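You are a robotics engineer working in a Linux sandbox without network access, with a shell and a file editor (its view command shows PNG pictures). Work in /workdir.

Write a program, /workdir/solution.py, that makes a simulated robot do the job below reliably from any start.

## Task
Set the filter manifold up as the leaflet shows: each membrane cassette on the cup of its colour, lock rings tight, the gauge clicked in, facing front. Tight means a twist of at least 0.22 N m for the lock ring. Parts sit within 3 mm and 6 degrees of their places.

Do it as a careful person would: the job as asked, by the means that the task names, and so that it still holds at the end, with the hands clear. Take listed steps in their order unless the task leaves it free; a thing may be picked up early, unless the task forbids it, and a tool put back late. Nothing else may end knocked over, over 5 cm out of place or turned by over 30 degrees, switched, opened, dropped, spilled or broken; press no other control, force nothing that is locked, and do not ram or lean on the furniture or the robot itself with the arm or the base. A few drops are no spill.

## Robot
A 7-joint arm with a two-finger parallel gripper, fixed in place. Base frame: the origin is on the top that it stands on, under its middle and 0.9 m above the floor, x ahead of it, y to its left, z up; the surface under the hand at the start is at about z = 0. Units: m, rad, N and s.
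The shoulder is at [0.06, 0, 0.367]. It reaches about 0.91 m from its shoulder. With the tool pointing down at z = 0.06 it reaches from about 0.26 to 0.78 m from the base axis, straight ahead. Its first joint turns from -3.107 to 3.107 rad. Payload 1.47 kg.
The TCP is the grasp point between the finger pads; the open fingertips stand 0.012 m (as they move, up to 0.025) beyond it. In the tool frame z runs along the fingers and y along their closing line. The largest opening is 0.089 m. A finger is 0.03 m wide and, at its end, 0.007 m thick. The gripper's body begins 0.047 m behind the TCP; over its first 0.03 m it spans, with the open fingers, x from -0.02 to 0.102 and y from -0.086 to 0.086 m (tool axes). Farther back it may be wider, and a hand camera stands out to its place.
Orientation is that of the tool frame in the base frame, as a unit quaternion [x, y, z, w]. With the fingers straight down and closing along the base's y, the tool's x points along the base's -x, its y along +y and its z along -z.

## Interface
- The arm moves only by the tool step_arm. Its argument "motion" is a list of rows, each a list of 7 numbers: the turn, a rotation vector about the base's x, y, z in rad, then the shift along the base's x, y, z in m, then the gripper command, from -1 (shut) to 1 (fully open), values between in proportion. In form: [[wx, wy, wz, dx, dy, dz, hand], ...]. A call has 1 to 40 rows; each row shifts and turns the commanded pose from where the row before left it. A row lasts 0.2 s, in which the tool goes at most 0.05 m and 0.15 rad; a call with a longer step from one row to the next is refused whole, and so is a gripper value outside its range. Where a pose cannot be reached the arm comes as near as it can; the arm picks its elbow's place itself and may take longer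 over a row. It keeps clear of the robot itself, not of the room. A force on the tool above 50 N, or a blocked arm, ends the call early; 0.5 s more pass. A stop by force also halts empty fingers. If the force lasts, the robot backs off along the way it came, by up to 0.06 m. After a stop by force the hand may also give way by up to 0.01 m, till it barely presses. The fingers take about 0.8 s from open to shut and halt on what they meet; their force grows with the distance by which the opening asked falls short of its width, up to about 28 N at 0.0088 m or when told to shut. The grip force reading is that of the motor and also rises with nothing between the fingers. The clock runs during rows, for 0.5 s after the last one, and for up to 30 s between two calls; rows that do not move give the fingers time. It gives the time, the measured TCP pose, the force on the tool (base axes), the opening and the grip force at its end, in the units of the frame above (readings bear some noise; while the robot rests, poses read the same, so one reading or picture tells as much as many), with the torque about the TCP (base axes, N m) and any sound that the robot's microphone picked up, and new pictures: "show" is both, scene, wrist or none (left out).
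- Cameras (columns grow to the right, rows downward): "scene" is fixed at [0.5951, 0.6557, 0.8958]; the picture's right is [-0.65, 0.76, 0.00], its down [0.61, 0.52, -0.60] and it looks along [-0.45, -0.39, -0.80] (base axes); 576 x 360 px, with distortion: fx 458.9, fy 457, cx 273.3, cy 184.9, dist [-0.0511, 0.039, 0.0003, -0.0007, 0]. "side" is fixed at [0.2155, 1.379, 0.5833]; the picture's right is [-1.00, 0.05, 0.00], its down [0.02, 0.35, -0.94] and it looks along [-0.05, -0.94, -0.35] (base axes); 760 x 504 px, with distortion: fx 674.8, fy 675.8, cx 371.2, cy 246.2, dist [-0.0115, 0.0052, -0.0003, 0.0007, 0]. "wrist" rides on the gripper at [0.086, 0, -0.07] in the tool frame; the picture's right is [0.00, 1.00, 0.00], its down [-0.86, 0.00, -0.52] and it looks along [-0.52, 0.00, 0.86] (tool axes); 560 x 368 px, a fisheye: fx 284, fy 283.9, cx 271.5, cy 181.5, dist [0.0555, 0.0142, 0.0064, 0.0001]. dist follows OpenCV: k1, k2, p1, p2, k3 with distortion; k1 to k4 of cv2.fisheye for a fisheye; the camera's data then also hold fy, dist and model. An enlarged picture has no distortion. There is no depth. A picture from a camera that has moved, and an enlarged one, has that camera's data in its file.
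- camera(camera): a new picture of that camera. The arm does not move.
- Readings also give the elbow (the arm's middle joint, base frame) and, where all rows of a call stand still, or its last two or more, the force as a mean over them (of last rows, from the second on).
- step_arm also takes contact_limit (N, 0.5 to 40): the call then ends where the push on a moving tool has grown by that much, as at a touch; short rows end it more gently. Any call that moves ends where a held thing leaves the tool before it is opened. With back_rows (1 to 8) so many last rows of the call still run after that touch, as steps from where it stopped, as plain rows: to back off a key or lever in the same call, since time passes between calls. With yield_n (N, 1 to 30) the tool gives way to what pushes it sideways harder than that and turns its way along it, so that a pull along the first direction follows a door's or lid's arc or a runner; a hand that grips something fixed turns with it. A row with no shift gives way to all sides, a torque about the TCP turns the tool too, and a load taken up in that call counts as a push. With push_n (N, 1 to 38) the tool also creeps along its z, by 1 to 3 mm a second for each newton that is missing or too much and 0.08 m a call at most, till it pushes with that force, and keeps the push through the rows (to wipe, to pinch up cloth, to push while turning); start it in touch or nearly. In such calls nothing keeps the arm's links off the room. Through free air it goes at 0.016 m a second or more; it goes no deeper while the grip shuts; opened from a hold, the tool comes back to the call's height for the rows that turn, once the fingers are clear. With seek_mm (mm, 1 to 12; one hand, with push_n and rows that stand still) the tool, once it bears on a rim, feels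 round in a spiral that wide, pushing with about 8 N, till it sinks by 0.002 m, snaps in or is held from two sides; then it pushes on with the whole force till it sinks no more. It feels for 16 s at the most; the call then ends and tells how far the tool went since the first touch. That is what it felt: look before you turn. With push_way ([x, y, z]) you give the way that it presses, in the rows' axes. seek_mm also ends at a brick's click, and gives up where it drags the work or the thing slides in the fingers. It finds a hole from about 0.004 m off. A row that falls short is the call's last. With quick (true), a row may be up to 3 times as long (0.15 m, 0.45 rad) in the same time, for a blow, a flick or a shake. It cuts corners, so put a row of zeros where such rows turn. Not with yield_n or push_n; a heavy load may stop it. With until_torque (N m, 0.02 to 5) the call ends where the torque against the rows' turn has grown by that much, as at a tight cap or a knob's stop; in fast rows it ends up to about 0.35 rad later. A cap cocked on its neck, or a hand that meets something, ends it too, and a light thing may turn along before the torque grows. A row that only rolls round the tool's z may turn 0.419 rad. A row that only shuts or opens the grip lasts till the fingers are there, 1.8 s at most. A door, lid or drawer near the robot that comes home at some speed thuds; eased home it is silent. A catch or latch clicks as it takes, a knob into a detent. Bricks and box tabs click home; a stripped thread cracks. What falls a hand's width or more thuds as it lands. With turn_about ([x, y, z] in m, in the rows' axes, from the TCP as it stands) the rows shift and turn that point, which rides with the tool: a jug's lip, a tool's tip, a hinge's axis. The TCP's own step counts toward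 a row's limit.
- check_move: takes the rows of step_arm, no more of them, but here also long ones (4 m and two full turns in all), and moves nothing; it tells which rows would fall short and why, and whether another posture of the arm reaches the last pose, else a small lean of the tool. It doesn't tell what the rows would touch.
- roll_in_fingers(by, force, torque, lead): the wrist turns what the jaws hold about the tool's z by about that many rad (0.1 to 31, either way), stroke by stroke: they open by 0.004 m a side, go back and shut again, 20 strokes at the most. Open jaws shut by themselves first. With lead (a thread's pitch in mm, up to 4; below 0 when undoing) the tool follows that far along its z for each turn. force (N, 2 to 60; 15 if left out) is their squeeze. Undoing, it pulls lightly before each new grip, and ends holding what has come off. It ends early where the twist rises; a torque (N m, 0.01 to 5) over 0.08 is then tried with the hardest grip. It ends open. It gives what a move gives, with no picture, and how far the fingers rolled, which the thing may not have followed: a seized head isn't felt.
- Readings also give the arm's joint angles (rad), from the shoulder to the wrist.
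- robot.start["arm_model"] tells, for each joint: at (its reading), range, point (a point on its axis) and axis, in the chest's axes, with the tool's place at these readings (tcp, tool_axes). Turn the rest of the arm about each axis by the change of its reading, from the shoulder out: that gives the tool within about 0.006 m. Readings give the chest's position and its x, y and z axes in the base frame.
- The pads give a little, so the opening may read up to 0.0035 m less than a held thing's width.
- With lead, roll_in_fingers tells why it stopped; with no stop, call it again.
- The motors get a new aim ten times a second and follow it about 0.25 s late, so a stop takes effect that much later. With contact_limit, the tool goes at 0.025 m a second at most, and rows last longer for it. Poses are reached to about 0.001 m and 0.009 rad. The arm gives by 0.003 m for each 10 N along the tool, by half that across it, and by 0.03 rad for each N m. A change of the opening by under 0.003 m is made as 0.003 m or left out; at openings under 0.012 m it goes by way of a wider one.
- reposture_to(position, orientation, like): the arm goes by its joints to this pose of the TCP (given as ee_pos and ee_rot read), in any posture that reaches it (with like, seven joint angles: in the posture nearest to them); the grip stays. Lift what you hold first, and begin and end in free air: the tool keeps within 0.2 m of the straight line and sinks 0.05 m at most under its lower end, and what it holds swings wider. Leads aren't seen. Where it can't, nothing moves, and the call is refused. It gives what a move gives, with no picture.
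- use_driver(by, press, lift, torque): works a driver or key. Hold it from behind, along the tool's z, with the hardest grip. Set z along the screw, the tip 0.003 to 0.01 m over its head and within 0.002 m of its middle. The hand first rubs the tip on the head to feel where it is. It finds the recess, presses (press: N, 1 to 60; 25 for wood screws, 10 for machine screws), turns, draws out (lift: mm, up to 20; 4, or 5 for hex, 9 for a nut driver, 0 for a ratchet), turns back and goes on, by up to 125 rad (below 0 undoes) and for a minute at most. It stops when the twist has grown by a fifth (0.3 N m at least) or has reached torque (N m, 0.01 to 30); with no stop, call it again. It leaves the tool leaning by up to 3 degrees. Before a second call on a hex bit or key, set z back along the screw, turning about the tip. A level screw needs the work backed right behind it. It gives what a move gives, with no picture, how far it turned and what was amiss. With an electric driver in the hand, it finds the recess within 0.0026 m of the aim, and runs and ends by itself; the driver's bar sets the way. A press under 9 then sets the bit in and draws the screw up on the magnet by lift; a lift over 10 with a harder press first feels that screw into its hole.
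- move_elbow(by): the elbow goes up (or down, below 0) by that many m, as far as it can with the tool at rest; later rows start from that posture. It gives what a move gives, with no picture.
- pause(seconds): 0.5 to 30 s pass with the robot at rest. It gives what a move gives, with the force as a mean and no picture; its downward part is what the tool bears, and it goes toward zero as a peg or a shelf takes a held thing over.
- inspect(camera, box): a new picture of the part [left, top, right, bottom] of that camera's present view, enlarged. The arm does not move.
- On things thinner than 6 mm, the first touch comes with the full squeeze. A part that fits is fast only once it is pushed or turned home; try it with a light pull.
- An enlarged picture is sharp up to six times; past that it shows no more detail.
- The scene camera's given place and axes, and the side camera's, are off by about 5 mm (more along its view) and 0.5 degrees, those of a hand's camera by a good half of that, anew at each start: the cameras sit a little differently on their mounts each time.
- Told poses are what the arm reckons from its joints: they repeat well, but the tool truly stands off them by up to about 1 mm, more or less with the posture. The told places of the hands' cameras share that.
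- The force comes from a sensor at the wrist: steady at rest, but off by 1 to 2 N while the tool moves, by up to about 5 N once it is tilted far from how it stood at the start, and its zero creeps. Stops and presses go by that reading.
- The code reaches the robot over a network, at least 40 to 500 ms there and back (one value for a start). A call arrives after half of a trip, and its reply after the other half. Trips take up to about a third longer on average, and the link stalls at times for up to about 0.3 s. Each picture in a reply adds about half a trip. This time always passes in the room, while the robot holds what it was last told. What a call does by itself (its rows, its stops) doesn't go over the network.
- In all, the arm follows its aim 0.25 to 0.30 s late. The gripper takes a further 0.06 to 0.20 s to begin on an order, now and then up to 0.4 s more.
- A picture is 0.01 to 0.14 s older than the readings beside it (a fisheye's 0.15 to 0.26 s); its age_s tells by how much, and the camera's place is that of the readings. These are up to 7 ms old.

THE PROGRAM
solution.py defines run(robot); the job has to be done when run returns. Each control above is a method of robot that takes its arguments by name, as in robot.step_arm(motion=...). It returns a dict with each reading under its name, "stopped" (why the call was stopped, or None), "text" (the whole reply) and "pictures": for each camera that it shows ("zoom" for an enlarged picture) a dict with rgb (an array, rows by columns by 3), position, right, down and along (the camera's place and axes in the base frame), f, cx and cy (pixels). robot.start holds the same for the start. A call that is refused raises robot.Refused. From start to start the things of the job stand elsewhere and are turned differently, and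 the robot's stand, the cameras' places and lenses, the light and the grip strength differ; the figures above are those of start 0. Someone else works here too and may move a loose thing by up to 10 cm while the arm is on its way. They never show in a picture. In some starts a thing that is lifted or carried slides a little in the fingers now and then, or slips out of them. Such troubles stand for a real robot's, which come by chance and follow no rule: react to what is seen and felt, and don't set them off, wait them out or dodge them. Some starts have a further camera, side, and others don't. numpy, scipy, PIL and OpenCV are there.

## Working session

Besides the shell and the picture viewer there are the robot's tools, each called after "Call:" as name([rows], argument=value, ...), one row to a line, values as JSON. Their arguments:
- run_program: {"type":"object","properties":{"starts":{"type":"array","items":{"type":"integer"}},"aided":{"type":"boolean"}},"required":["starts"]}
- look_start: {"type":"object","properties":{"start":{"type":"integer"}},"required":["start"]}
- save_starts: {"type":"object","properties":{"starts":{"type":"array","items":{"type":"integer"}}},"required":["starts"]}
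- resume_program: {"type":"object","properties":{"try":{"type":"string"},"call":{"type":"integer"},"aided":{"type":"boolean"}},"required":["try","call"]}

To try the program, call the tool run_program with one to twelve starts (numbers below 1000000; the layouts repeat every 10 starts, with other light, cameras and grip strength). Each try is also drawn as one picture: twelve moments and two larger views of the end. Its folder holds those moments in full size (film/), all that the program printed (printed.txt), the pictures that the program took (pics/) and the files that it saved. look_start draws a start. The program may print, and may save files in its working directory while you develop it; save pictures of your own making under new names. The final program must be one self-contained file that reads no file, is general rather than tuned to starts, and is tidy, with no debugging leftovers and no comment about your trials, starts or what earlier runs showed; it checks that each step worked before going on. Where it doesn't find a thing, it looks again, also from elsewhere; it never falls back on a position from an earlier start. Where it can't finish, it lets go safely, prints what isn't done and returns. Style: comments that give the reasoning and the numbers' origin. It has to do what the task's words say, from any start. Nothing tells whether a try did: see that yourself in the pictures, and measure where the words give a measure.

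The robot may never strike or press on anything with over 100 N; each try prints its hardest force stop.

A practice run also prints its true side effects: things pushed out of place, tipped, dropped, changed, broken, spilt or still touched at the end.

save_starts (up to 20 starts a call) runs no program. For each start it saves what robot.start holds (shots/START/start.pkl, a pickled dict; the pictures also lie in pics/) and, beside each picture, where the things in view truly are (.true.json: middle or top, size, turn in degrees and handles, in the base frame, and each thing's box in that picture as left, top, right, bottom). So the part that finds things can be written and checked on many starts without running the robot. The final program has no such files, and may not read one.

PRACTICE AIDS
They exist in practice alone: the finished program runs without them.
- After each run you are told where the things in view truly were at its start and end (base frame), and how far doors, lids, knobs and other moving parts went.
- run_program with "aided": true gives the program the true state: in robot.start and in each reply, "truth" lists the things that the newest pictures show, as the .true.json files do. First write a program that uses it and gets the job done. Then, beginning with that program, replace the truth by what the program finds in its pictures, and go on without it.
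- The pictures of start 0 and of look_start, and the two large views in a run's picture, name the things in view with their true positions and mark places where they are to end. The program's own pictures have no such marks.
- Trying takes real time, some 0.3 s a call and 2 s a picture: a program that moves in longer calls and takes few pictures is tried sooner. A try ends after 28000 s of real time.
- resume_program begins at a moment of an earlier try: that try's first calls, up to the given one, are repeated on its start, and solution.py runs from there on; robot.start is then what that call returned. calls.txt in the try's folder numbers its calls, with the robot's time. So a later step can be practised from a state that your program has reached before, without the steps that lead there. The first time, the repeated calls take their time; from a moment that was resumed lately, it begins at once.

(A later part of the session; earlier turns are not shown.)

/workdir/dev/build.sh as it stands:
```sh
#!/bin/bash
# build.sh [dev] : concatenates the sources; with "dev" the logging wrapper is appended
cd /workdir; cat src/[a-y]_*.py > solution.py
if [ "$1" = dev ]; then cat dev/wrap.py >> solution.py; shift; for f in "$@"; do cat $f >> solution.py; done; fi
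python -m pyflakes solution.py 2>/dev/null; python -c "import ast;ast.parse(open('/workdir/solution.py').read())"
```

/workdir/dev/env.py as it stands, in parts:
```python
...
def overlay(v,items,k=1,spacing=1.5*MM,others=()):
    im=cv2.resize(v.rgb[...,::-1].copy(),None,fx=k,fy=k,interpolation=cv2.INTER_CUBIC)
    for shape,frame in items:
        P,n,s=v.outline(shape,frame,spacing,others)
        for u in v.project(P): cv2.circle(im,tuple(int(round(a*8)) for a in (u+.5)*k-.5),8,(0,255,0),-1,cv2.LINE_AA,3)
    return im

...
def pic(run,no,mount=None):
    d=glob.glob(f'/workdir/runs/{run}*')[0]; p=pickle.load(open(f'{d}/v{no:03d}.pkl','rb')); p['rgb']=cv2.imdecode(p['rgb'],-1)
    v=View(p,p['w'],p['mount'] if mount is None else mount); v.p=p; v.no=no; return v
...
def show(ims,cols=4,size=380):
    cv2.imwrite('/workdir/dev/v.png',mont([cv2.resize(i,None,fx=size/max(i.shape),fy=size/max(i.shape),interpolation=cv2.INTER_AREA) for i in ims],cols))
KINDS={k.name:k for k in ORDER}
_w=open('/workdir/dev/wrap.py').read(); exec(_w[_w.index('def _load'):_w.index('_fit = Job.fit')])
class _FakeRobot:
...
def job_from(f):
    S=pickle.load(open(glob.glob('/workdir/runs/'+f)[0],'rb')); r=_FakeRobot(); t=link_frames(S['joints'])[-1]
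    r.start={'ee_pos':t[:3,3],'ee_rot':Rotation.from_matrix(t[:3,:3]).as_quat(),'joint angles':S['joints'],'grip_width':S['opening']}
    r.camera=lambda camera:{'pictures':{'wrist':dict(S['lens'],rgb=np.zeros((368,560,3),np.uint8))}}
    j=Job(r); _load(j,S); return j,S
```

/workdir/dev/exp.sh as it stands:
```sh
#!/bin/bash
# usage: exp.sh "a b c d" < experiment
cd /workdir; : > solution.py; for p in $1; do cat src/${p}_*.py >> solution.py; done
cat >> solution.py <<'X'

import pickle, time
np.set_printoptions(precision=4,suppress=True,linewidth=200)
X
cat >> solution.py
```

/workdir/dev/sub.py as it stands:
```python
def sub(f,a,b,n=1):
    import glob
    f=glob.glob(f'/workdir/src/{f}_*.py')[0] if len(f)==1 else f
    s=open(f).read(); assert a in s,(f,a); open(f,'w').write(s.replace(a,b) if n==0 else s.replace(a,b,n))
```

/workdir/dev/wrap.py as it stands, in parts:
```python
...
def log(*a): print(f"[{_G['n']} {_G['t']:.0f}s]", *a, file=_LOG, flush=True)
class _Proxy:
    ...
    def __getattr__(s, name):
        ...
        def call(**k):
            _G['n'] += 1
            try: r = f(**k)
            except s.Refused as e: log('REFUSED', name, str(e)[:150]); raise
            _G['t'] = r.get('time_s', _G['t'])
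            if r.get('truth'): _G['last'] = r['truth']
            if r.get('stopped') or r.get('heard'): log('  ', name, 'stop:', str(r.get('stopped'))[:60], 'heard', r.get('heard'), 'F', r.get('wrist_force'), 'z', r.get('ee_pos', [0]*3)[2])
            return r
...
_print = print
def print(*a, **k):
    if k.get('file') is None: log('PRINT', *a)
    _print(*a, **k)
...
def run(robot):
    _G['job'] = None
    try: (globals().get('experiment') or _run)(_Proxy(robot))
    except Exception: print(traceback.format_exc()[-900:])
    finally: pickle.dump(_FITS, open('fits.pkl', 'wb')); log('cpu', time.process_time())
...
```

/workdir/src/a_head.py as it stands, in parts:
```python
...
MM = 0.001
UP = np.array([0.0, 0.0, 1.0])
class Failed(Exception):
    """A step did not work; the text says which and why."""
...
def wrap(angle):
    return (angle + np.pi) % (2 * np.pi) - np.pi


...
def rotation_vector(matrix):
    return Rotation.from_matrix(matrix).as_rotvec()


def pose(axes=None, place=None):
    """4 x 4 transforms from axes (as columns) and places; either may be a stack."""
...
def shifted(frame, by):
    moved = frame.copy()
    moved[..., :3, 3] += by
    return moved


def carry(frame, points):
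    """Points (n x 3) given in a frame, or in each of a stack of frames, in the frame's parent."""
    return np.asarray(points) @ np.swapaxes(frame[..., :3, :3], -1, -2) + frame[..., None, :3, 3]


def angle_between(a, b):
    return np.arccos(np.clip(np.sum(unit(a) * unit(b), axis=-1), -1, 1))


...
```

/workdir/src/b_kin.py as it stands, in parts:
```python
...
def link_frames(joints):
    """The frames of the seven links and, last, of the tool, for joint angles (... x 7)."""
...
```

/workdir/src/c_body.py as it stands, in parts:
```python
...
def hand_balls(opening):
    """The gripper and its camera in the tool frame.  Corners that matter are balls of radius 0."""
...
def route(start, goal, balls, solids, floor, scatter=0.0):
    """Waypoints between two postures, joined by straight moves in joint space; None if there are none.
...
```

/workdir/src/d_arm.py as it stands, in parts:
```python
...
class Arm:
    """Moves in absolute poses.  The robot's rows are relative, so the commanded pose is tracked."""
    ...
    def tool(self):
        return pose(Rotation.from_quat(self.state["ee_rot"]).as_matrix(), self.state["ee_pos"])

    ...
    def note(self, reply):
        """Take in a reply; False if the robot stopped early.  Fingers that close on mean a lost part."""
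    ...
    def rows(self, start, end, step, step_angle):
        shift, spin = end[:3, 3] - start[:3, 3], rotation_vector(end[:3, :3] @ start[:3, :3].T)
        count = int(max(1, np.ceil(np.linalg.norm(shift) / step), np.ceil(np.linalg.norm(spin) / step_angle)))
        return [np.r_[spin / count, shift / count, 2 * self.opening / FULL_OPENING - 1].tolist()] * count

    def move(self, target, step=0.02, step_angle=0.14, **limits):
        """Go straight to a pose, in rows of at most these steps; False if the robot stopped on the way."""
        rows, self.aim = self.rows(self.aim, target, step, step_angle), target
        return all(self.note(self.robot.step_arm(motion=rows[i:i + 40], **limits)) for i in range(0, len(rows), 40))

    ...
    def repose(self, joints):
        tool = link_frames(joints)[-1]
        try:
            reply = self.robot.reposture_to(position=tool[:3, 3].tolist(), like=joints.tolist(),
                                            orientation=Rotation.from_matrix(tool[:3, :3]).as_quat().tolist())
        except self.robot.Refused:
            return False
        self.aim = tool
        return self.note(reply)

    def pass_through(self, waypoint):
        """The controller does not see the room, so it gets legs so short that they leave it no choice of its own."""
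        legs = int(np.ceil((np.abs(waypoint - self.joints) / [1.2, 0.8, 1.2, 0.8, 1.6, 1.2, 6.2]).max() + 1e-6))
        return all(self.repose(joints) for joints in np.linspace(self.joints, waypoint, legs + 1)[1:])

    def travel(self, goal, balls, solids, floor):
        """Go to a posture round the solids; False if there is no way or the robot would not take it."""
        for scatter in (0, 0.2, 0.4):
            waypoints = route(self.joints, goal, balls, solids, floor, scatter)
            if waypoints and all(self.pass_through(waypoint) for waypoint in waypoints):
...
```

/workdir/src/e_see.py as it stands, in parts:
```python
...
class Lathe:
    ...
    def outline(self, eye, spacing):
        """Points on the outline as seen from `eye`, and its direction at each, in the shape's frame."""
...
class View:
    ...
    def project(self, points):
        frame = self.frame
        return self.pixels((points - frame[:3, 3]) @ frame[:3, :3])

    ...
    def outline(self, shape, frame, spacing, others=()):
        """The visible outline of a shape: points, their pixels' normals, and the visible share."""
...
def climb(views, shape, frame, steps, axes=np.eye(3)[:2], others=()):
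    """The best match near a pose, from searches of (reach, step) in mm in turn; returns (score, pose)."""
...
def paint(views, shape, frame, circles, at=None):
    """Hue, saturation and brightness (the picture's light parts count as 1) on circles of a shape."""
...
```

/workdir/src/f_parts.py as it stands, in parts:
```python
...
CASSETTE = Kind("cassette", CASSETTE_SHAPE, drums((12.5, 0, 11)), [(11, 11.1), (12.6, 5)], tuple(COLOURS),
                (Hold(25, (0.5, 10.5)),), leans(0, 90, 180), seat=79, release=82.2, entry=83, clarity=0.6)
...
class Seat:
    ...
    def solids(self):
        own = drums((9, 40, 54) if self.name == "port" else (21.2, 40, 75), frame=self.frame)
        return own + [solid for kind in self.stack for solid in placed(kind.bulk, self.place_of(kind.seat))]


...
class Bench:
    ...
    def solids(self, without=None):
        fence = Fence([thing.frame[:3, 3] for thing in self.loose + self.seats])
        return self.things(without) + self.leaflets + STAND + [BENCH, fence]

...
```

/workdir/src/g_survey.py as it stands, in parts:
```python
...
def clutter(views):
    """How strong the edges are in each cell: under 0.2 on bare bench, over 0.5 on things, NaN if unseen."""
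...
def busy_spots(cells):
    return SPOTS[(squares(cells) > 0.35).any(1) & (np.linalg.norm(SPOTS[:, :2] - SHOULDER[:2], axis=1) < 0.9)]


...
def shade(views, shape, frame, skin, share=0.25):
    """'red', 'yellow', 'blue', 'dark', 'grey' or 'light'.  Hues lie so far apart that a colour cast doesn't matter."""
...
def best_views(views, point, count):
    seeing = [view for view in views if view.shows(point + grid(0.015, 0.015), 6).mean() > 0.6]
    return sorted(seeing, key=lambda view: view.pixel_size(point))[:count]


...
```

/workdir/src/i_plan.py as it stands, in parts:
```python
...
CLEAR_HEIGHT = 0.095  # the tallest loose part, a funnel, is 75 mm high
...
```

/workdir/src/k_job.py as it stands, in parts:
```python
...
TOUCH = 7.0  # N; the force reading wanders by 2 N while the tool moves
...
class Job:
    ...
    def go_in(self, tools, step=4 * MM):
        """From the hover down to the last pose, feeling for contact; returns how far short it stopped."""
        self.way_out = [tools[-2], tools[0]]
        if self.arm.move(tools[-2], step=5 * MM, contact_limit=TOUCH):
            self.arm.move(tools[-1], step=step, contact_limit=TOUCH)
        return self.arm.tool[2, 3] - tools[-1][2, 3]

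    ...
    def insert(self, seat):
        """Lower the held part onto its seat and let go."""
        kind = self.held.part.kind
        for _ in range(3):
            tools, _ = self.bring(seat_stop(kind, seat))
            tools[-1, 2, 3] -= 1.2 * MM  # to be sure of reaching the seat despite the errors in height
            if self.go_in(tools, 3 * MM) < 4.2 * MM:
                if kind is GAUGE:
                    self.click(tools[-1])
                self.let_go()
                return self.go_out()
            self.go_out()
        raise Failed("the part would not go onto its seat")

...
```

```bash
cd /workdir; python - <<'E'
exec(open('/workdir/dev/sub.py').read())
sub('d',"""        self.aim = tool
        return self.note(reply)
""","""        self.aim = tool
        if not self.note(reply):
            raise Failed("the arm was stopped on its way")
        return True
""")
sub('k',"""            if self.go_in(tools, 3 * MM) < 4.2 * MM:
""","""            if self.go_in(tools, 3 * MM) > 1.7 * MM:  # it may stand on a chamfer, which guides it under a firmer push
                self.arm.move(shifted(tools[-1], -2 * MM * UP), step=2 * MM, contact_limit=2 * TOUCH)
            if self.arm.tool[2, 3] - tools[-1, 2, 3] < 4.2 * MM:
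""")
E
dev/build.sh dev
```

```text
(no output)
```

Call:
run_program(starts=[1,5,2,9], aided=true)

```text
start 1: the program ran to its end; ended at 3011 s after 1773 calls; force stops 0; side effects: none; picture: runs/028_start1/film.png
truly, at the start (base frame, m): filter manifold middle [0.291, 0.098, 0.038], turned -115.0 degrees; filter support middle [0.081, -0.153, 0.023], turned -60.0 degrees; blue membrane cassette middle [0.125, 0.249, 0.006], turned -86.0 degrees; filter funnel middle [0.317, 0.324, 0.038], turned -77.0 degrees; filter support middle [0.112, -0.205, 0.023], turned -60.0 degrees; yellow membrane cassette middle [0.164, 0.363, 0.006], turned -94.0 degrees; filter funnel middle [0.243, 0.39, 0.038], turned -67.0 degrees; filter support middle [0.142, -0.256, 0.023], turned -60.0 degrees; red membrane cassette middle [0.079, 0.284, 0.006], turned -56.0 degrees; filter funnel middle [0.359, 0.493, 0.038], turned -115.0 degrees; lock ring middle [0.266, -0.159, 0.016], turned -102.0 degrees; lock ring middle [0.348, -0.21, 0.016], turned -67.0 degrees; lock ring middle [0.261, -0.322, 0.016], turned -107.0 degrees; vacuum gauge middle [0.173, -0.308, 0.04], turned -60.0 degrees; filter manifold leaflet middle [0.565, 0.055, 0.133], turned -102.0 degrees
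truly, at the end (base frame, m): filter manifold middle [0.291, 0.098, 0.038], turned -115.0 degrees; filter support middle [0.25, 0.007, 0.066], turned -9.0 degrees; blue membrane cassette middle [0.325, 0.172, 0.084], turned -97.0 degrees; filter funnel middle [0.288, 0.09, 0.121], turned -12.0 degrees; filter support middle [0.288, 0.089, 0.066], turned 33.0 degrees; yellow membrane cassette middle [0.288, 0.089, 0.084], turned -148.0 degrees; filter funnel middle [0.233, 0.261, 0.017], turned -126.0 degrees; filter support middle [0.325, 0.172, 0.066], turned 66.0 degrees; red membrane cassette middle [0.25, 0.007, 0.085], turned 175.0 degrees; filter funnel middle [0.325, 0.172, 0.121], turned -126.0 degrees; lock ring middle [0.266, -0.159, 0.016], turned -102.0 degrees; lock ring middle [0.348, -0.21, 0.016], turned -67.0 degrees; lock ring middle [0.261, -0.322, 0.016], turned -107.0 degrees; vacuum gauge middle [0.173, -0.308, 0.04], turned -60.0 degrees; stem holder middle [0.127, -0.231, 0.01], turned -60.0 degrees
funnel for the yellow seat: the part slipped out of the fingers
funnel for the red seat: the part was not found
funnel for the red seat: the part was not found
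funnel for the red seat: the part was not found
funnel for the red seat: the part was not found
funnel for the red seat: the part was not found
funnel for the red seat: the part was not found
Traceback (most recent call last):
  File "solution.py", line 1867, in run
    try: (globals().get('experiment') or _run)(_Proxy(robot))
         ~~~~~~~~~~~~~~~~~~~~~~~~~~~~~~~~~~~~~^^^^^^^^^^^^^^^
  File "solution.py", line 1798, in run
    job.fit(kind, seat)
    ~~~~~~~^^^^^^^^^^^^
  File "solution.py", line 1886, in _fit2
    log('=== fit', kind.name, seat.name); pickle.dump(_state(s), open(f"s{_G['n']:04d}.pkl", 'wb')); return _fit(s, kind, seat)
                                                                                                            ~~~~^^^^^^^^^^^^^^^
  File "solution.py", line 1790, in fit
    raise Failed(f"the {kind.name} was not fitted")
<run_path>.Failed: the funnel was not fitted

start 5: the program ran to its end; ended at 260 s after 165 calls; force stops 0; side effects: pm support blue is still touched; picture: runs/028_start5/film.png
truly, at the start (base frame, m): filter manifold middle [0.313, 0.26, 0.038], turned -87.0 degrees; filter support middle [0.2, 0.154, 0.023], turned -93.0 degrees; blue membrane cassette middle [0.078, 0.515, 0.006], turned -56.0 degrees; filter funnel middle [0.268, 0.519, 0.038], turned -119.0 degrees; filter support middle [0.198, 0.094, 0.023], turned -93.0 degrees; yellow membrane cassette middle [0.123, 0.612, 0.006], turned -114.0 degrees; filter funnel middle [0.236, 0.589, 0.038], turned -51.0 degrees; filter support middle [0.195, 0.034, 0.023], turned -93.0 degrees; red membrane cassette middle [0.141, 0.44, 0.006], turned -88.0 degrees; filter funnel middle [0.297, 0.674, 0.038], turned -66.0 degrees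; lock ring middle [0.359, 0.027, 0.016], turned -84.0 degrees; lock ring middle [0.312, -0.052, 0.016], turned -109.0 degrees; lock ring middle [0.184, -0.177, 0.016], turned -94.0 degrees; vacuum gauge middle [0.192, -0.026, 0.04], turned -93.0 degrees; filter manifold leaflet middle [0.551, 0.237, 0.133], turned -93.0 degrees
truly, at the end (base frame, m): filter manifold middle [0.313, 0.26, 0.038], turned -87.0 degrees; filter support middle [0.2, 0.154, 0.131], turned -93.0 degrees; blue membrane cassette middle [0.078, 0.515, 0.006], turned -56.0 degrees; filter funnel middle [0.268, 0.519, 0.038], turned -119.0 degrees; filter support middle [0.198, 0.094, 0.023], turned -93.0 degrees; yellow membrane cassette middle [0.123, 0.612, 0.006], turned -114.0 degrees; filter funnel middle [0.236, 0.589, 0.038], turned -51.0 degrees; filter support middle [0.195, 0.034, 0.023], turned -93.0 degrees; red membrane cassette middle [0.141, 0.44, 0.006], turned -88.0 degrees; filter funnel middle [0.297, 0.674, 0.038], turned -66.0 degrees; lock ring middle [0.359, 0.027, 0.016], turned -84.0 degrees; lock ring middle [0.312, -0.052, 0.016], turned -109.0 degrees; lock ring middle [0.184, -0.177, 0.016], turned -94.0 degrees; vacuum gauge middle [0.192, -0.026, 0.04], turned -93.0 degrees; stem holder middle [0.196, 0.064, 0.01], turned -93.0 degrees; filter manifold leaflet middle [0.551, 0.237, 0.133], turned -93.0 degrees
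support for the blue seat: the arm found no way there
support for the blue seat: the arm found no way there
support for the blue seat: the arm found no way there
support for the blue seat: the arm found no way there
support for the blue seat: the arm found no way there
support for the blue seat: the arm found no way there
Traceback (most recent call last):
  File "solution.py", line 1867, in run
    try: (globals().get('experiment') or _run)(_Proxy(robot))
         ~~~~~~~~~~~~~~~~~~~~~~~~~~~~~~~~~~~~~^^^^^^^^^^^^^^^
  File "solution.py", line 1798, in run
    job.fit(kind, seat)
    ~~~~~~~^^^^^^^^^^^^
  File "solution.py", line 1886, in _fit2
    log('=== fit', kind.name, seat.name); pickle.dump(_state(s), open(f"s{_G['n']:04d}.pkl", 'wb')); return _fit(s, kind, seat)
                                                                                                            ~~~~^^^^^^^^^^^^^^^
  File "solution.py", line 1790, in fit
    raise Failed(f"the {kind.name} was not fitted")
<run_path>.Failed: the support was not fitted

start 2: the program ran to its end; ended at 444 s after 278 calls; force stops 0; side effects: pm membrane yellow is still touched; picture: runs/028_start2/film.png
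truly, at the start (base frame, m): filter manifold middle [0.472, -0.157, 0.038], turned -24.0 degrees; filter support middle [0.566, -0.394, 0.023], turned -26.0 degrees; blue membrane cassette middle [0.318, 0.112, 0.006], turned -36.0 degrees; filter funnel middle [0.355, 0.039, 0.038], turned -72.0 degrees; filter support middle [0.62, -0.42, 0.023], turned -26.0 degrees; yellow membrane cassette middle [0.201, 0.027, 0.006], turned -34.0 degrees; filter funnel middle [0.302, 0.186, 0.038], turned -53.0 degrees; filter support middle [0.673, -0.447, 0.023], turned -26.0 degrees; red membrane cassette middle [0.2, -0.067, 0.006], turned -8.0 degrees; filter funnel middle [0.195, 0.191, 0.038], turned -49.0 degrees; lock ring middle [0.728, -0.179, 0.016], turned -57.0 degrees; lock ring middle [0.691, -0.264, 0.016], turned -57.0 degrees; lock ring middle [0.837, -0.268, 0.016], turned -56.0 degrees; vacuum gauge middle [0.727, -0.473, 0.04], turned -26.0 degrees; filter manifold leaflet middle [0.63, 0.102, 0.133], turned -38.0 degrees
truly, at the end (base frame, m): filter manifold middle [0.472, -0.157, 0.038], turned -24.0 degrees; filter support middle [0.564, -0.197, 0.066], turned -4.0 degrees; blue membrane cassette middle [0.4, -0.124, 0.085], turned -47.0 degrees; filter funnel middle [0.355, 0.039, 0.038], turned -72.0 degrees; filter support middle [0.482, -0.161, 0.066], turned -28.0 degrees; yellow membrane cassette middle [0.48, 0.008, 0.165], turned -113.0 degrees; filter funnel middle [0.302, 0.186, 0.038], turned -53.0 degrees; filter support middle [0.4, -0.125, 0.066], turned -19.0 degrees; red membrane cassette middle [0.2, -0.067, 0.006], turned -8.0 degrees; filter funnel middle [0.195, 0.191, 0.038], turned -49.0 degrees; lock ring middle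 [0.728, -0.179, 0.016], turned -57.0 degrees; lock ring middle [0.691, -0.264, 0.016], turned -57.0 degrees; lock ring middle [0.837, -0.268, 0.016], turned -56.0 degrees; vacuum gauge middle [0.727, -0.473, 0.04], turned -26.0 degrees; filter manifold leaflet middle [0.63, 0.102, 0.133], turned -38.0 degrees
cassette for the yellow seat: the arm found no way there
cassette for the yellow seat: the arm found no way there
cassette for the yellow seat: the arm found no way there
cassette for the yellow seat: the arm found no way there
cassette for the yellow seat: the arm found no way there
cassette for the yellow seat: the arm found no way there
Traceback (most recent call last):
  File "solution.py", line 1867, in run
    try: (globals().get('experiment') or _run)(_Proxy(robot))
         ~~~~~~~~~~~~~~~~~~~~~~~~~~~~~~~~~~~~~^^^^^^^^^^^^^^^
  File "solution.py", line 1798, in run
    job.fit(kind, seat)
    ~~~~~~~^^^^^^^^^^^^
  File "solution.py", line 1886, in _fit2
    log('=== fit', kind.name, seat.name); pickle.dump(_state(s), open(f"s{_G['n']:04d}.pkl", 'wb')); return _fit(s, kind, seat)
                                                                                                            ~~~~^^^^^^^^^^^^^^^
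  File "solution.py", line 1790, in fit
    raise Failed(f"the {kind.name} was not fitted")
<run_path>.Failed: the cassette was not fitted

start 9: the program ran to its end; ended at 273 s after 174 calls; force stops 0; side effects: pm support red is still touched; picture: runs/028_start9/film.png
truly, at the start (base frame, m): filter manifold middle [0.216, 0.286, 0.038], turned -109.0 degrees; filter support middle [0.169, 0.018, 0.023], turned -87.0 degrees; blue membrane cassette middle [0.238, 0.593, 0.006], turned -102.0 degrees; filter funnel middle [0.388, 0.511, 0.038], turned -109.0 degrees; filter support middle [0.172, -0.042, 0.023], turned -87.0 degrees; yellow membrane cassette middle [0.089, 0.51, 0.006], turned -58.0 degrees; filter funnel middle [0.355, 0.608, 0.038], turned -115.0 degrees; filter support middle [0.176, -0.102, 0.023], turned -87.0 degrees; red membrane cassette middle [0.198, 0.533, 0.006], turned -104.0 degrees; filter funnel middle [0.303, 0.543, 0.038], turned -57.0 degrees; lock ring middle [0.344, 0.027, 0.016], turned -81.0 degrees; lock ring middle [0.422, 0.012, 0.016], turned -109.0 degrees; lock ring middle [0.274, -0.168, 0.016], turned -121.0 degrees; vacuum gauge middle [0.179, -0.162, 0.04], turned -87.0 degrees
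truly, at the end (base frame, m): filter manifold middle [0.216, 0.286, 0.038], turned -109.0 degrees; filter support middle [0.169, 0.018, 0.023], turned -87.0 degrees; blue membrane cassette middle [0.238, 0.593, 0.006], turned -102.0 degrees; filter funnel middle [0.388, 0.511, 0.038], turned -109.0 degrees; filter support middle [0.172, -0.042, 0.023], turned -87.0 degrees; yellow membrane cassette middle [0.089, 0.51, 0.006], turned -58.0 degrees; filter funnel middle [0.355, 0.608, 0.038], turned -115.0 degrees; filter support middle [0.448, 0.137, 0.221], turned -34.0 degrees; red membrane cassette middle [0.198, 0.533, 0.006], turned -104.0 degrees; filter funnel middle [0.303, 0.543, 0.038], turned -57.0 degrees; lock ring middle [0.344, 0.027, 0.016], turned -81.0 degrees; lock ring middle [0.422, 0.012, 0.016], turned -109.0 degrees; lock ring middle [0.274, -0.168, 0.016], turned -121.0 degrees; vacuum gauge middle [0.179, -0.162, 0.04], turned -87.0 degrees; filter manifold leaflet middle [0.586, 0.287, 0.133], turned -102.0 degrees; stem holder middle [0.174, -0.072, 0.01], turned -87.0 degrees
support for the blue seat: the arm found no way there
support for the blue seat: the arm found no way there
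support for the blue seat: the arm found no way there
support for the blue seat: the arm found no way there
support for the blue seat: the arm found no way there
support for the blue seat: the arm found no way there
Traceback (most recent call last):
  File "solution.py", line 1867, in run
    try: (globals().get('experiment') or _run)(_Proxy(robot))
         ~~~~~~~~~~~~~~~~~~~~~~~~~~~~~~~~~~~~~^^^^^^^^^^^^^^^
  File "solution.py", line 1798, in run
    job.fit(kind, seat)
    ~~~~~~~^^^^^^^^^^^^
  File "solution.py", line 1886, in _fit2
    log('=== fit', kind.name, seat.name); pickle.dump(_state(s), open(f"s{_G['n']:04d}.pkl", 'wb')); return _fit(s, kind, seat)
                                                                                                            ~~~~^^^^^^^^^^^^^^^
  File "solution.py", line 1790, in fit
    raise Failed(f"the {kind.name} was not fitted")
<run_path>.Failed: the support was not fitted
```

```bash
cd /workdir; ls -l --time-style=full-iso runs/028_start*/log.txt; tail -qn1 runs/028_start*/log.txt
```

```text
-rw-r--r-- 1 agent agent 25257 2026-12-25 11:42:29.598907803 +0000 runs/028_start1/log.txt
-rw-r--r-- 1 agent agent 10674 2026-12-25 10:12:27.346907803 +0000 runs/028_start2/log.txt
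-rw-r--r-- 1 agent agent  5693 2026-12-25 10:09:27.384990491 +0000 runs/028_start5/log.txt
-rw-r--r-- 1 agent agent  5981 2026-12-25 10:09:34.590907803 +0000 runs/028_start9/log.txt
[1773 3011s] cpu 2960.532876394
[278 439s] cpu 98.828850515
[165 256s] cpu 90.756384909
[174 270s] cpu 89.240657616
```

```bash
cd /workdir; for s in 5 2 9; do grep -n "REFUSED\|PRINT\|stop:" runs/028_start$s/log.txt | cut -c1-230 | head -5; ls runs/028_start$s/noway*|head -2; done; grep -n "=== fit cassette blue" runs/028_start1/log.txt; sed -n '/=== fit cassette blue/,$p' runs/028_start1/log.txt | cut -c1-170 | grep -v "locate_held" | head -90
```

```text
31:[148 256s] REFUSED reposture_to it found no way there; nothing moved
32:[149 256s] REFUSED reposture_to it found no way there; nothing moved
33:[150 256s] REFUSED reposture_to it found no way there; nothing moved
34:[150 256s] PRINT support for the blue seat: the arm found no way there
35:[151 256s] REFUSED reposture_to it found no way there; nothing moved
runs/028_start5/noway0150.pkl
runs/028_start5/noway0153.pkl
85:[261 439s] REFUSED reposture_to it found no way there; nothing moved
86:[262 439s] REFUSED reposture_to it found no way there; nothing moved
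87:[263 439s] REFUSED reposture_to it found no way there; nothing moved
88:[263 439s] PRINT cassette for the yellow seat: the arm found no way there
89:[264 439s] REFUSED reposture_to it found no way there; nothing moved
runs/028_start2/noway0263.pkl
runs/028_start2/noway0266.pkl
33:[156 268s] REFUSED reposture_to it found no way there; nothing moved
34:[157 268s] REFUSED reposture_to it found no way there; nothing moved
35:[159 270s] REFUSED reposture_to it found no way there; nothing moved
36:[159 270s] PRINT support for the blue seat: the arm found no way there
37:[160 270s] REFUSED reposture_to it found no way there; nothing moved
runs/028_start9/noway0159.pkl
runs/028_start9/noway0162.pkl
62:[212 351s] === fit cassette blue
[212 351s] === fit cassette blue
[265 416s] sweep 14 (2s)
[265 416s] candidates cassette spots 0 [] (0s)
[265 416s] take_stock missing [0, 1, 0, 0, 0] bare 947 leaflets 1 (2s)
[317 486s] sweep 14 (3s)
[317 486s] candidates cassette spots 362 [[126.0, 249.0], [313.0, 687.0], [294.0, 699.0], [584.0, -556.0]] (169s)
[322 524s]    fit confirm/locate [84] q 0.97 at [125.8 249.2  -0.1] tilt 0.1 cassette err [ 0.8  0.2 -0.6] truetilt 0
[322 524s] take_stock missing [0, 0, 0, 0, 0] bare 905 leaflets 1 (172s)
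[322 524s] transfer cassette lean 15 cost 0.3 (1s)
[327 533s]    fit measure_part/locate [85] q 0.99 at [125.9 249.   -0. ] tilt 0.3 cassette err [ 0.9  0.1 -0.5] truetilt 0
[330 538s] go_in short 1.0 F [0.7, 0.1, 0.7] miss [-0.2 -0.3] (0s)
[331 540s] squeeze w 0.0248 F [0.6, 0.2, 0.9] (0s)
[339 549s]    fit bring/measure_seat [88] q 0.76 at [325.  172.    0.4] tilt 0.0 
[342 554s] go_in short 0.2 F [0.7, 0.1, 0.8] miss [0.6 0.5] (0s)
[347 559s]    fit g/sits [89] q 0.96 at [325.1 172.1  78.9] tilt 0.2 cassette err [ 0.1  0.1 -0.6] truetilt 0
[347 559s] sits cassette blue True (0s)
[347 559s] === fit cassette yellow
[347 559s] transfer cassette lean 15 cost 0.2 (1s)
[351 565s]    fit measure_part/locate [90] q 1.00 at [164.4 363.5  -0. ] tilt 0.2 cassette err [ 0.4  0.5 -0.5] truetilt 0
[354 571s] go_in short 0.3 F [0.6, 0.1, 0.6] miss [-0.6  0.3] (0s)
[355 572s] squeeze w 0.0244 F [0.8, 0.0, 0.8] (0s)
[364 582s]    fit bring/measure_seat [93] q 0.66 at [287.8  89.6   0.1] tilt 0.0 
[367 589s] go_in short 0.3 F [1.1, 0.7, 2.1] miss [0.2 0.3] (0s)
[372 594s]    fit g/sits [94] q 0.97 at [288.   89.5  78.3] tilt 0.3 cassette err [ 0.   0.5 -1.2] truetilt 0
[372 594s] sits cassette yellow True (0s)
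[372 594s] === fit cassette red
[372 594s] transfer cassette lean 0 cost 0.2 (1s)
[376 600s]    fit measure_part/locate [95] q 0.95 at [ 79.6 284.8  -0.1] tilt 0.3 cassette err [ 0.5  0.9 -0.6] truetilt 0
[379 606s] go_in short -0.3 F [0.7, 0.2, 0.6] miss [0.3 0.2] (0s)
[380 607s] squeeze w 0.0244 F [0.6, 0.3, 0.8] (0s)
[386 615s] REFUSED reposture_to it found no way there; nothing moved
[391 620s]    fit bring/measure_seat [98] q 0.75 at [249.8   6.2  -0.4] tilt 0.0 
[394 626s]    step_arm stop: stopped in row 4: the force on the tool changed by as much a heard None F [0.5, 0.1, 1.3] z 0.1115
[394 626s] go_in short 0.1 F [0.5, 0.1, 1.3] miss [-0.   0.4] (0s)
[399 631s]    fit g/sits [99] q 0.99 at [249.5   6.   79.6] tilt 0.7 cassette err [-0.6 -1.   0.1] truetilt 0
[399 631s] sits cassette red True (0s)
[399 631s] === fit funnel blue
[399 631s] transfer funnel lean 0 cost 0.3 (1s)
[406 641s]    fit measure_part/locate [100] q 0.52 at [359.  493.9   0.3] tilt 0.7 funnel err [-0.5  0.7 -0.2] truetilt 0
[409 647s] go_in short 0.7 F [0.7, 0.1, 0.5] miss [ 0.7 -0.2] (0s)
[410 648s] squeeze w 0.0284 F [0.8, 0.3, 0.6] (0s)
[420 660s]    fit bring/measure_seat [103] q 0.48 at [325.6 172.2   0.5] tilt 0.0 
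[423 665s] go_in short 0.4 F [0.8, 0.3, 0.0] miss [-0.1 -0. ] (0s)
[428 670s]    fit g/sits [104] q 0.49 at [325.7 172.3  82.9] tilt 1.1 funnel err [-0.   0.3 -0.6] truetilt 0
[428 670s] sits funnel blue True (0s)
[428 670s] === fit funnel yellow
[428 670s] transfer funnel lean 0 cost 0.1 (1s)
[433 677s]    fit measure_part/locate [105] q 0.54 at [243.  391.1   0.3] tilt 0.7 funnel err [-0.4  1.  -0.2] truetilt 0
[436 682s] go_in short 1.0 F [0.7, 0.3, 0.5] miss [ 0.6 -0.2] (0s)
[437 683s] squeeze w 0.0287 F [0.7, 0.3, 0.5] (0s)
[442 690s]    reposture_to stop: the held thing left the tool; the commanded pose is now the  heard None F [0.8, 0.1, 0.2] z 0.2238
[442 690s] PRINT funnel for the yellow seat: the part slipped out of the fingers
[442 690s] transfer funnel lean 0 cost 0.1 (1s)
[446 696s]    fit measure_part/locate [107] q 0.54 at [317.4 325.4   0.2] tilt 0.6 funnel err [ 0.1  1.7 -0.3] truetilt 0
[449 701s] go_in short 0.8 F [0.8, 0.1, 0.2] miss [ 0.  -0.3] (0s)
[450 702s] squeeze w 0.0287 F [1.0, 0.3, 0.7] (0s)
[459 713s]    fit bring/measure_seat [110] q 0.62 at [288.2  89.9   0.1] tilt 0.0 
[462 718s] go_in short 0.6 F [0.7, -0.1, 0.1] miss [0.4 0.1] (0s)
[467 724s]    fit g/sits [111] q 0.40 at [288.2  89.9  82.4] tilt 0.3 funnel err [ 0.4 -0.1 -1.1] truetilt 0
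[467 724s] sits funnel yellow True (1s)
[467 724s] === fit funnel red
[511 776s] sweep 13 (3s)
[511 776s] candidates funnel spots 23 [[-148.0, 783.0], [-148.0, 884.0]] (7s)
[511 776s] take_stock missing [0, 0, 1, 0, 0] bare 1046 leaflets 1 (10s)
[553 839s] sweep 13 (3s)
[553 839s] candidates funnel spots 347 [[902.0, -197.0], [882.0, -267.0], [790.0, -197.0], [-187.0, -163.0]] (114s)
[556 874s]    fit confirm/locate [138] q 0.04 at [-190.  -162.3   18.9] tilt 93.3 funnel err [-440.9 -257.5 -104.2] truetilt 0
[559 878s]    fit confirm/locate [138, 139] q 0.03 at [-186.6 -170.1   19.1] tilt 93.6 funnel err [-437.5 -254.6 -104.2] truetilt 0
[559 878s] take_stock missing [0, 0, 1, 0, 0] bare 1056 leaflets 1 (117s)
[604 928s] sweep 14 (1s)
[604 928s] candidates funnel spots 343 [[820.0, -233.0], [296.0, 139.0], [894.0, -222.0], [353.0, 97.0]] (197s)
[608 963s]    fit confirm/locate [154] q 0.08 at [294.5 127.5  18.8] tilt 92.9 funnel err [  42.7   27.8 -104.1] truetilt 0
[611 969s]    fit confirm/locate [154, 155] q 0.06 at [294.  127.4  18.6] tilt 93.2 funnel err [  42.3   28.1 -104.5] truetilt 0
[614 973s]    fit confirm/locate [156] q 0.07 at [349.7  93.3  18.9] tilt 93.5 funnel err [  27.1   17.5 -104.4] truetilt 0
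[618 980s]    fit confirm/locate [156, 157] q 0.06 at [349.5  90.8  18.9] tilt 93.5 funnel err [  25.3   10.4 -104.4] truetilt 0
[618 980s] take_stock missing [0, 0, 1, 0, 0] bare 1066 leaflets 1 (207s)
[675 1059s] sweep 14 (8s)
[675 1059s] candidates funnel spots 343 [[838.0, -229.0], [686.0, -480.0], [882.0, -194.0], [880.0, -267.0]] (186s)
[675 1059s] take_stock missing [0, 0, 1, 0, 0] bare 1102 leaflets 1 (190s)
[675 1059s] PRINT funnel for the red seat: the part was not found
[729 1158s] sweep 14 (5s)
[729 1158s] candidates funnel spots 7 [] (7s)
[729 1158s] take_stock missing [0, 0, 1, 0, 0] bare 1083 leaflets 1 (11s)
[748 1196s] REFUSED reposture_to it found no way there; nothing moved
[772 1224s] sweep 13 (4s)
[772 1224s] candidates funnel spots 347 [[902.0, -197.0], [904.0, -190.0], [804.0, -193.0], [-193.0, -165.0]] (169s)
[775 1259s]    fit confirm/locate [199] q 0.05 at [-190.5 -183.9   19. ] tilt 94.2 funnel err [-442.8 -262.8 -104.7] truetilt 0
[778 1264s]    fit confirm/locate [199, 200] q 0.03 at [-191.1 -171.9   19. ] tilt 93.9 funnel err [-443.2 -251.3 -104.5] truetilt 0
[778 1264s] take_stock missing [0, 0, 1, 0, 0] bare 1059 leaflets 1 (176s)
[823 1317s] sweep 14 (2s)
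```

```bash
cd /workdir; head -12 runs/028_start1/log.txt | cut -c1-200; cat > dev/t2.py <<'E'
exec(open('/workdir/dev/env.py').read())
for f in ('028_start5/noway0150.pkl','028_start2/noway0263.pkl','028_start9/noway0159.pkl'):
    j,S=job_from(f); c=carry(np.linalg.inv(j.held.grasp),j.held.part.kind.corners); balls=np.r_[hand_balls(j.arm.opening),np.c_[c,np.zeros(len(c))]]
    W=route(S['joints'],S['goal'],balls,j.bench.solids(),CLEAR_HEIGHT); print(f); a=S['joints']; print(a)
    for w in W:
        print(' ->',w); legs = int(np.ceil((np.abs(w - a) / [1.2, 0.8, 1.2, 0.8, 1.6, 1.2, 6.2]).max() + 1e-6))
        Q=np.linspace(a,w,legs+1)
        for p,q in zip(Q,Q[1:]):
            T=link_frames(np.linspace(p,q,9))[-1]; print('    ',q,T[-1,:3,3],'z',T[:,2,3].round(3),'tilt',np.degrees(angle_between(T[:,:3,2],-UP)).round(), 'turn',np.degrees(np.linalg.norm(rotation_vector(T[0,:3,:3].T@T[-1,:3,:3]))).round())
        a=w
E
python dev/t2.py
```

```text
[57 68s] sweep 14 (2s)
[83 121s] calibrate 13 mount [ 1.   2.2 -0. ] [-1.6 -1.   1.2] places [[325.5, 171.8, 0.3], [287.9, 89.7, 0.1], [250.2, 7.4, -0.1], [228.8, -40.0, -0.3]] (0s)
[83 121s] calibrate 11 mount [0.4 2.  0.2] [-2.1  0.5  2.1] places [[325.4, 171.8, 0.2], [287.9, 89.7, -0.0], [250.2, 7.5, -0.2], [229.1, -39.9, -0.0]] (0s)
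[83 121s] candidates cassette spots 364 [[80.0, 285.0], [165.0, 365.0], [316.0, 692.0], [295.0, 662.0], [314.0, 657.0]] (10s)
[87 149s]    fit confirm/locate [28] q 0.96 at [ 79.7 285.1  -0.1] tilt 0.1 cassette err [ 0.7  1.2 -0.6] truetilt 0
[90 152s]    fit confirm/locate [29] q 0.96 at [164.1 363.4  -0.1] tilt 0.1 cassette err [ 0.1  0.5 -0.6] truetilt 0
[90 152s] candidates lock ring spots 364 [[350.0, -210.0], [263.0, -323.0], [267.0, -160.0], [139.0, -254.0], [114.0, -210.0], [-193.0, 148.0]] (12s)
[95 172s]    fit confirm/locate [30] q 0.86 at [ 349.1 -209.4    0.1] tilt 0.1 lock ring err [ 1.1  0.6 -0.4] truetilt 0
[99 178s]    fit confirm/locate [30, 31] q 0.87 at [ 349.2 -209.8    0.5] tilt 0.2 lock ring err [1.2 0.3 0. ] truetilt 0
[102 182s]    fit confirm/locate [32] q 0.95 at [ 262.1 -322.9   -0.1] tilt 0.2 lock ring err [ 1.1 -0.9 -0.6] truetilt 0
[105 185s]    fit confirm/locate [33] q 0.91 at [ 266.7 -159.7   -0. ] tilt 0.2 lock ring err [ 0.6 -0.6 -0.5] truetilt 0
[105 185s] candidates support spots 364 [[144.0, -256.0], [114.0, -204.0], [84.0, -154.0], [200.0, 674.0], [130.0, 251.0], [236.0, 852.0]] (10s)
028_start5/noway0150.pkl
[ 2.459  0.286 -1.822  2.679 -2.634 -0.597 -2.161]
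 -> [ 0.9383  0.1322  0.0007  2.4234  0.0002  0.583  -1.7299]
     [ 1.6987  0.2091 -0.9107  2.5512 -1.3169 -0.007  -1.9454] [0.3364 0.3431 0.157 ] z [0.16  0.152 0.147 0.145 0.146 0.148 0.151 0.154 0.157] tilt [ 0.  6. 11. 16. 20. 23. 26. 27. 28.] turn 84.0
     [ 0.9383  0.1322  0.0007  2.4234  0.0002  0.583  -1.7299] [0.3088 0.3401 0.1614] z [0.157 0.159 0.161 0.161 0.16  0.159 0.159 0.159 0.161] tilt [28. 28. 26. 24. 21. 17. 12.  6.  0.] turn 86.0
028_start2/noway0263.pkl
[ 0.389  0.026 -0.66   2.639 -1.552 -0.211  0.321]
 -> [-0.4871  0.0723  0.1161  2.5784 -0.0839  0.2303  0.1228]
     [-0.4871  0.0723  0.1161  2.5784 -0.0839  0.2303  0.1228] [ 0.4715 -0.1569  0.1712] z [0.191 0.195 0.196 0.196 0.194 0.19  0.185 0.178 0.171] tilt [30. 30. 30. 29. 27. 25. 22. 19. 15.] turn 82.0
028_start9/noway0159.pkl
[-1.086 -0.082  1.674  2.299  2.669 -0.492 -0.478]
 -> [ 0.9961  0.2415  0.0264  2.2225  0.1677  0.9087 -2.685 ]
     [-0.0449  0.0798  0.8502  2.2607  1.4184  0.2083 -1.5815] [0.4659 0.3927 0.3097] z [0.251 0.266 0.281 0.295 0.306 0.314 0.317 0.316 0.31 ] tilt [28. 34. 39. 43. 46. 48. 49. 49. 48.] turn 147.0
     [ 0.9961  0.2415  0.0264  2.2225  0.1677  0.9087 -2.685 ] [0.2546 0.3678 0.1645] z [0.31  0.299 0.283 0.264 0.242 0.22  0.198 0.179 0.165] tilt [48. 45. 42. 38. 32. 27. 21. 16. 15.] turn 147.0
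```

```bash
cd /workdir; dev/exp.sh 'a b c d' <<'E'
def run(robot):
    arm=Arm(robot); a=arm.joints; g=np.array([-0.4871,0.0723,0.1161,2.5784,-0.0839,0.2303,0.1228])
    def go(q,like=True):
        tool=link_frames(q)[-1]; k=dict(like=q.tolist()) if like else {}
        try: r=robot.reposture_to(position=tool[:3,3].tolist(),orientation=Rotation.from_matrix(tool[:3,:3]).as_quat().tolist(),**k)
        except robot.Refused as e: print('no ',q.round(2),str(e)[:30]); return False
        arm.note(r); arm.aim=tool; print('yes',q.round(2),(arm.joints-q).round(2)); return True
    go(g); print(robot.check_move(motion=arm.rows(arm.aim,link_frames(g)[-1],9,9))['text'])
    for s in np.linspace(0,1,9)[1:]: go(a+(g-a)*s)
    go(g,False)
    for q6 in (.8,.6,.4,.3,.2,.1,0,-.1,-.2,-.3,-.4,-.6):
        go(np.array([-.6,-.2,0,2.4,0,q6,0]))
    for q5 in (.4,.8,1.2,1.6,2,2.4):
        go(np.array([-.6,-.2,0,2.4,q5,-.1,0]))
E
```

```text
(no output)
```

Call:
resume_program(try="028_start2", call=260)

```text
start 2: the program ran to its end; ended at 472 s after 29 calls; force stops 0; side effects: none; picture: runs/029_start2/film.png
truly, at the start (base frame, m): filter manifold middle [0.472, -0.157, 0.038], turned -24.0 degrees; filter support middle [0.566, -0.394, 0.023], turned -26.0 degrees; blue membrane cassette middle [0.318, 0.112, 0.006], turned -36.0 degrees; filter funnel middle [0.355, 0.039, 0.038], turned -72.0 degrees; filter support middle [0.62, -0.42, 0.023], turned -26.0 degrees; yellow membrane cassette middle [0.201, 0.027, 0.006], turned -34.0 degrees; filter funnel middle [0.302, 0.186, 0.038], turned -53.0 degrees; filter support middle [0.673, -0.447, 0.023], turned -26.0 degrees; red membrane cassette middle [0.2, -0.067, 0.006], turned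 -8.0 degrees; filter funnel middle [0.195, 0.191, 0.038], turned -49.0 degrees; lock ring middle [0.728, -0.179, 0.016], turned -57.0 degrees; lock ring middle [0.691, -0.264, 0.016], turned -57.0 degrees; lock ring middle [0.837, -0.268, 0.016], turned -56.0 degrees; vacuum gauge middle [0.727, -0.473, 0.04], turned -26.0 degrees; filter manifold leaflet middle [0.63, 0.102, 0.133], turned -38.0 degrees
truly, at the end (base frame, m): filter manifold middle [0.472, -0.157, 0.038], turned -24.0 degrees; filter support middle [0.564, -0.197, 0.066], turned -4.0 degrees; blue membrane cassette middle [0.4, -0.124, 0.085], turned -47.0 degrees; filter funnel middle [0.355, 0.039, 0.038], turned -72.0 degrees; filter support middle [0.482, -0.161, 0.066], turned -28.0 degrees; yellow membrane cassette middle [0.498, -0.088, 0.006], turned -67.0 degrees; filter funnel middle [0.302, 0.186, 0.038], turned -53.0 degrees; filter support middle [0.4, -0.125, 0.066], turned -19.0 degrees; red membrane cassette middle [0.2, -0.067, 0.006], turned -8.0 degrees; filter funnel middle [0.195, 0.191, 0.038], turned -49.0 degrees; lock ring middle [0.728, -0.179, 0.016], turned -57.0 degrees; lock ring middle [0.691, -0.264, 0.016], turned -57.0 degrees; lock ring middle [0.837, -0.268, 0.016], turned -56.0 degrees; vacuum gauge middle [0.727, -0.473, 0.04], turned -26.0 degrees; stem holder middle [0.646, -0.433, 0.01], turned -26.0 degrees
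no  [-0.49  0.07  0.12  2.58 -0.08  0.23  0.12] it found no way there; nothing
every row is in reach
yes [ 0.28  0.03 -0.56  2.63 -1.37 -0.16  0.3 ] [ 0.1   0.01 -0.1  -0.02 -0.1  -0.01  0.1 ]
yes [ 0.17  0.04 -0.47  2.62 -1.18 -0.1   0.27] [ 0.15  0.   -0.15 -0.   -0.01 -0.01  0.01]
yes [ 0.06  0.04 -0.37  2.62 -1.   -0.05  0.25] [ 0.22  0.   -0.23 -0.   -0.02 -0.01  0.02]
yes [-0.05  0.05 -0.27  2.61 -0.82  0.01  0.22] [ 0.04  0.   -0.04 -0.    0.    0.    0.  ]
yes [-0.16  0.05 -0.17  2.6  -0.63  0.06  0.2 ] [ 0.12 -0.   -0.12  0.    0.01 -0.01 -0.  ]
yes [-0.27  0.06 -0.08  2.59 -0.45  0.12  0.17] [ 0.19  0.   -0.18  0.    0.06  0.   -0.05]
yes [-0.38  0.07  0.02  2.59 -0.27  0.18  0.15] [ 0.04 -0.   -0.04 -0.    0.    0.   -0.  ]
yes [-0.49  0.07  0.12  2.58 -0.08  0.23  0.12] [ 0.12 -0.   -0.11 -0.    0.03  0.   -0.03]
yes [-0.49  0.07  0.12  2.58 -0.08  0.23  0.12] [ 0.12 -0.   -0.11 -0.    0.03  0.   -0.03]
yes [-0.6 -0.2  0.   2.4  0.   0.8  0. ] [ 0.03 -0.   -0.03  0.   -0.01 -0.    0.01]
yes [-0.6 -0.2  0.   2.4  0.   0.6  0. ] [ 0.03  0.   -0.03  0.   -0.01  0.    0.01]
yes [-0.6 -0.2  0.   2.4  0.   0.4  0. ] [ 0.03  0.   -0.03 -0.   -0.01  0.01  0.  ]
yes [-0.6 -0.2  0.   2.4  0.   0.3  0. ] [ 0.04  0.   -0.04 -0.   -0.    0.01 -0.  ]
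yes [-0.6 -0.2  0.   2.4  0.   0.2  0. ] [ 0.04 -0.   -0.04 -0.   -0.01  0.01  0.01]
yes [-0.6 -0.2  0.   2.4  0.   0.1  0. ] [ 0.03 -0.   -0.03  0.   -0.02  0.    0.01]
yes [-0.6 -0.2  0.   2.4  0.   0.   0. ] [ 0.04 -0.   -0.04 -0.   -0.02  0.    0.01]
yes [-0.6 -0.2  0.   2.4  0.  -0.1  0. ] [ 0.02 -0.   -0.03 -0.   -0.03  0.    0.02]
yes [-0.6 -0.2  0.   2.4  0.  -0.2  0. ] [ 0.02 -0.   -0.02 -0.   -0.04  0.01  0.02]
yes [-0.6 -0.2  0.   2.4  0.  -0.3  0. ] [ 0.01 -0.   -0.02 -0.   -0.02  0.01  0.02]
yes [-0.6 -0.2  0.   2.4  0.  -0.4  0. ] [ 0.01 -0.   -0.01  0.   -0.02  0.01  0.02]
yes [-0.6 -0.2  0.   2.4  0.  -0.6  0. ] [ 0.01 -0.   -0.02 -0.   -0.02  0.01  0.01]
yes [-0.6 -0.2  0.   2.4  0.4 -0.1  0. ] [ 0.06 -0.   -0.09  0.01 -0.16 -0.01  0.13]
yes [-0.6 -0.2  0.   2.4  0.8 -0.1  0. ] [ 0.03 -0.   -0.03  0.   -0.03 -0.01  0.03]
yes [-0.6 -0.2  0.   2.4  1.2 -0.1  0. ] [ 0.07 -0.   -0.06  0.   -0.   -0.02  0.  ]
yes [-0.6 -0.2  0.   2.4  1.6 -0.1  0. ] [ 0.01 -0.   -0.01  0.   -0.02  0.01  0.02]
yes [-0.6 -0.2  0.   2.4  2.  -0.1  0. ] [-0.05 -0.    0.05  0.01 -0.03  0.01  0.04]
yes [-0.6 -0.2  0.   2.4  2.4 -0.1  0. ] [-0.06 -0.    0.06  0.01 -0.03  0.01  0.04]
```

```bash
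cd /workdir; python - <<'E'
exec(open('/workdir/dev/sub.py').read())
sub('d',"""        legs = int(np.ceil((np.abs(waypoint - self.joints) / [1.2, 0.8, 1.2, 0.8, 1.6, 1.2, 6.2]).max() + 1e-6))
        return all(self.repose(joints) for joints in np.linspace(self.joints, waypoint, legs + 1)[1:])
""","""        legs = int(np.ceil((np.abs(waypoint - self.joints) / [1.2, 0.8, 1.2, 0.8, 1.6, 1.2, 6.2]).max() + 1e-6))
        for joints in np.linspace(self.joints, waypoint, legs + 1)[1:]:
            # Near a singular posture it may refuse a leg and yet take the same way in smaller steps.
            if not (self.repose(joints) or [self.repose(q) for q in np.linspace(self.joints, joints, 6)[1:]][-1]):
                return False
        return True
""")
sub('dev/wrap.py',"            _G['n'] += 1\n","            _G['n'] += 1\n            if time.process_time() > _G.get('cpu', 600) or _G['n'] > _G.get('calls', 1100): raise RuntimeError('practice limit')\n")
sub('dev/wrap.py',"print(traceback.format_exc()[-900:])","log(traceback.format_exc()); _print(traceback.format_exc()[-200:])")
E
cat > dev/t2.py <<'E'
exec(open('/workdir/dev/env.py').read())
m=pic('028_start1',30).mount; V=[pic('028_start1',i,m) for i in range(1,15)]
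f=pose(place=[.1257,.249,0]); ims=[]; K=CASSETTE
for v in best_views(V,f[:3,3]+K.middle,8):
    print(v.no,v.eye,climb([v],K.shape,f,[(4,2)])[0],shade([v],K.shape,f,K.skin),np.median(paint([v],K.shape,f,K.skin),0),v.outline(K.shape,f,3*MM)[2])
    u=(v.project(f[:3,3]+K.middle)*4).astype(int); im=cv2.copyMakeBorder(overlay(v,[(K.shape,f)],4,4*MM),200,200,200,200,0); ims.append(im[u[1]:u[1]+400,u[0]:u[0]+400])
print(shade(V,K.shape,f,K.skin),climb(V,K.shape,f,[(6,2)])[0])
sp=busy_spots(clutter(V)); 
for s in sp[np.linalg.norm(sp-f[:3,3],axis=1)<.06]: r=climb(best_views(V,s+K.middle,3),K.shape,pose(place=s),[(28,4)]); print(s,r[0],r[1][:2,3],[v.no for v in best_views(V,s+K.middle,3)])
W=[pic('028_start1',i,m) for i in range(112,125)]
f=np.array([.233,.261,.017])
for v in best_views(W,f,4):
    u=(v.project(f)*2).astype(int); im=cv2.copyMakeBorder(overlay(v,[],2),200,200,200,200,0); ims.append(im[u[1]:u[1]+400,u[0]:u[0]+400])
show(ims)
E
python dev/t2.py
```

```text
7 [0.1814 0.25   0.3811] 0.9492249412862449 blue [230.3226   0.3217   0.6243] 1.0
8 [0.267  0.1844 0.3807] 0.9276684442007822 blue [231.2698   0.3103   0.644 ] 0.8787878787878788
5 [0.1325 0.4073 0.3811] 0.9383517855157663 blue [229.5      0.2955   0.7471] 1.0
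4 [0.3776 0.2653 0.3805] 0.8706739243808155 blue [240.       0.1446   0.7857] 1.0
blue 0.8532646780579132
[0.0725 0.2225 0.    ] 0.12900647343981414 [0.0765 0.1945] [5, 4]
[0.0725 0.2725 0.    ] 0.8714285884420857 [0.0805 0.2845] [6, 7, 5]
[0.1225 0.2225 0.    ] 0.6844284789905669 [0.1265 0.2505] [5, 4, 2]
[0.1225 0.2725 0.    ] 0.6543435438391482 [0.1265 0.2485] [6, 7, 5]
[0.1725 0.2225 0.    ] 0.07009574858600577 [0.1645 0.2385] [8, 5, 4]
[0.1725 0.2725 0.    ] 0.10643173437987026 [0.1445 0.2805] [7, 6, 8]
```

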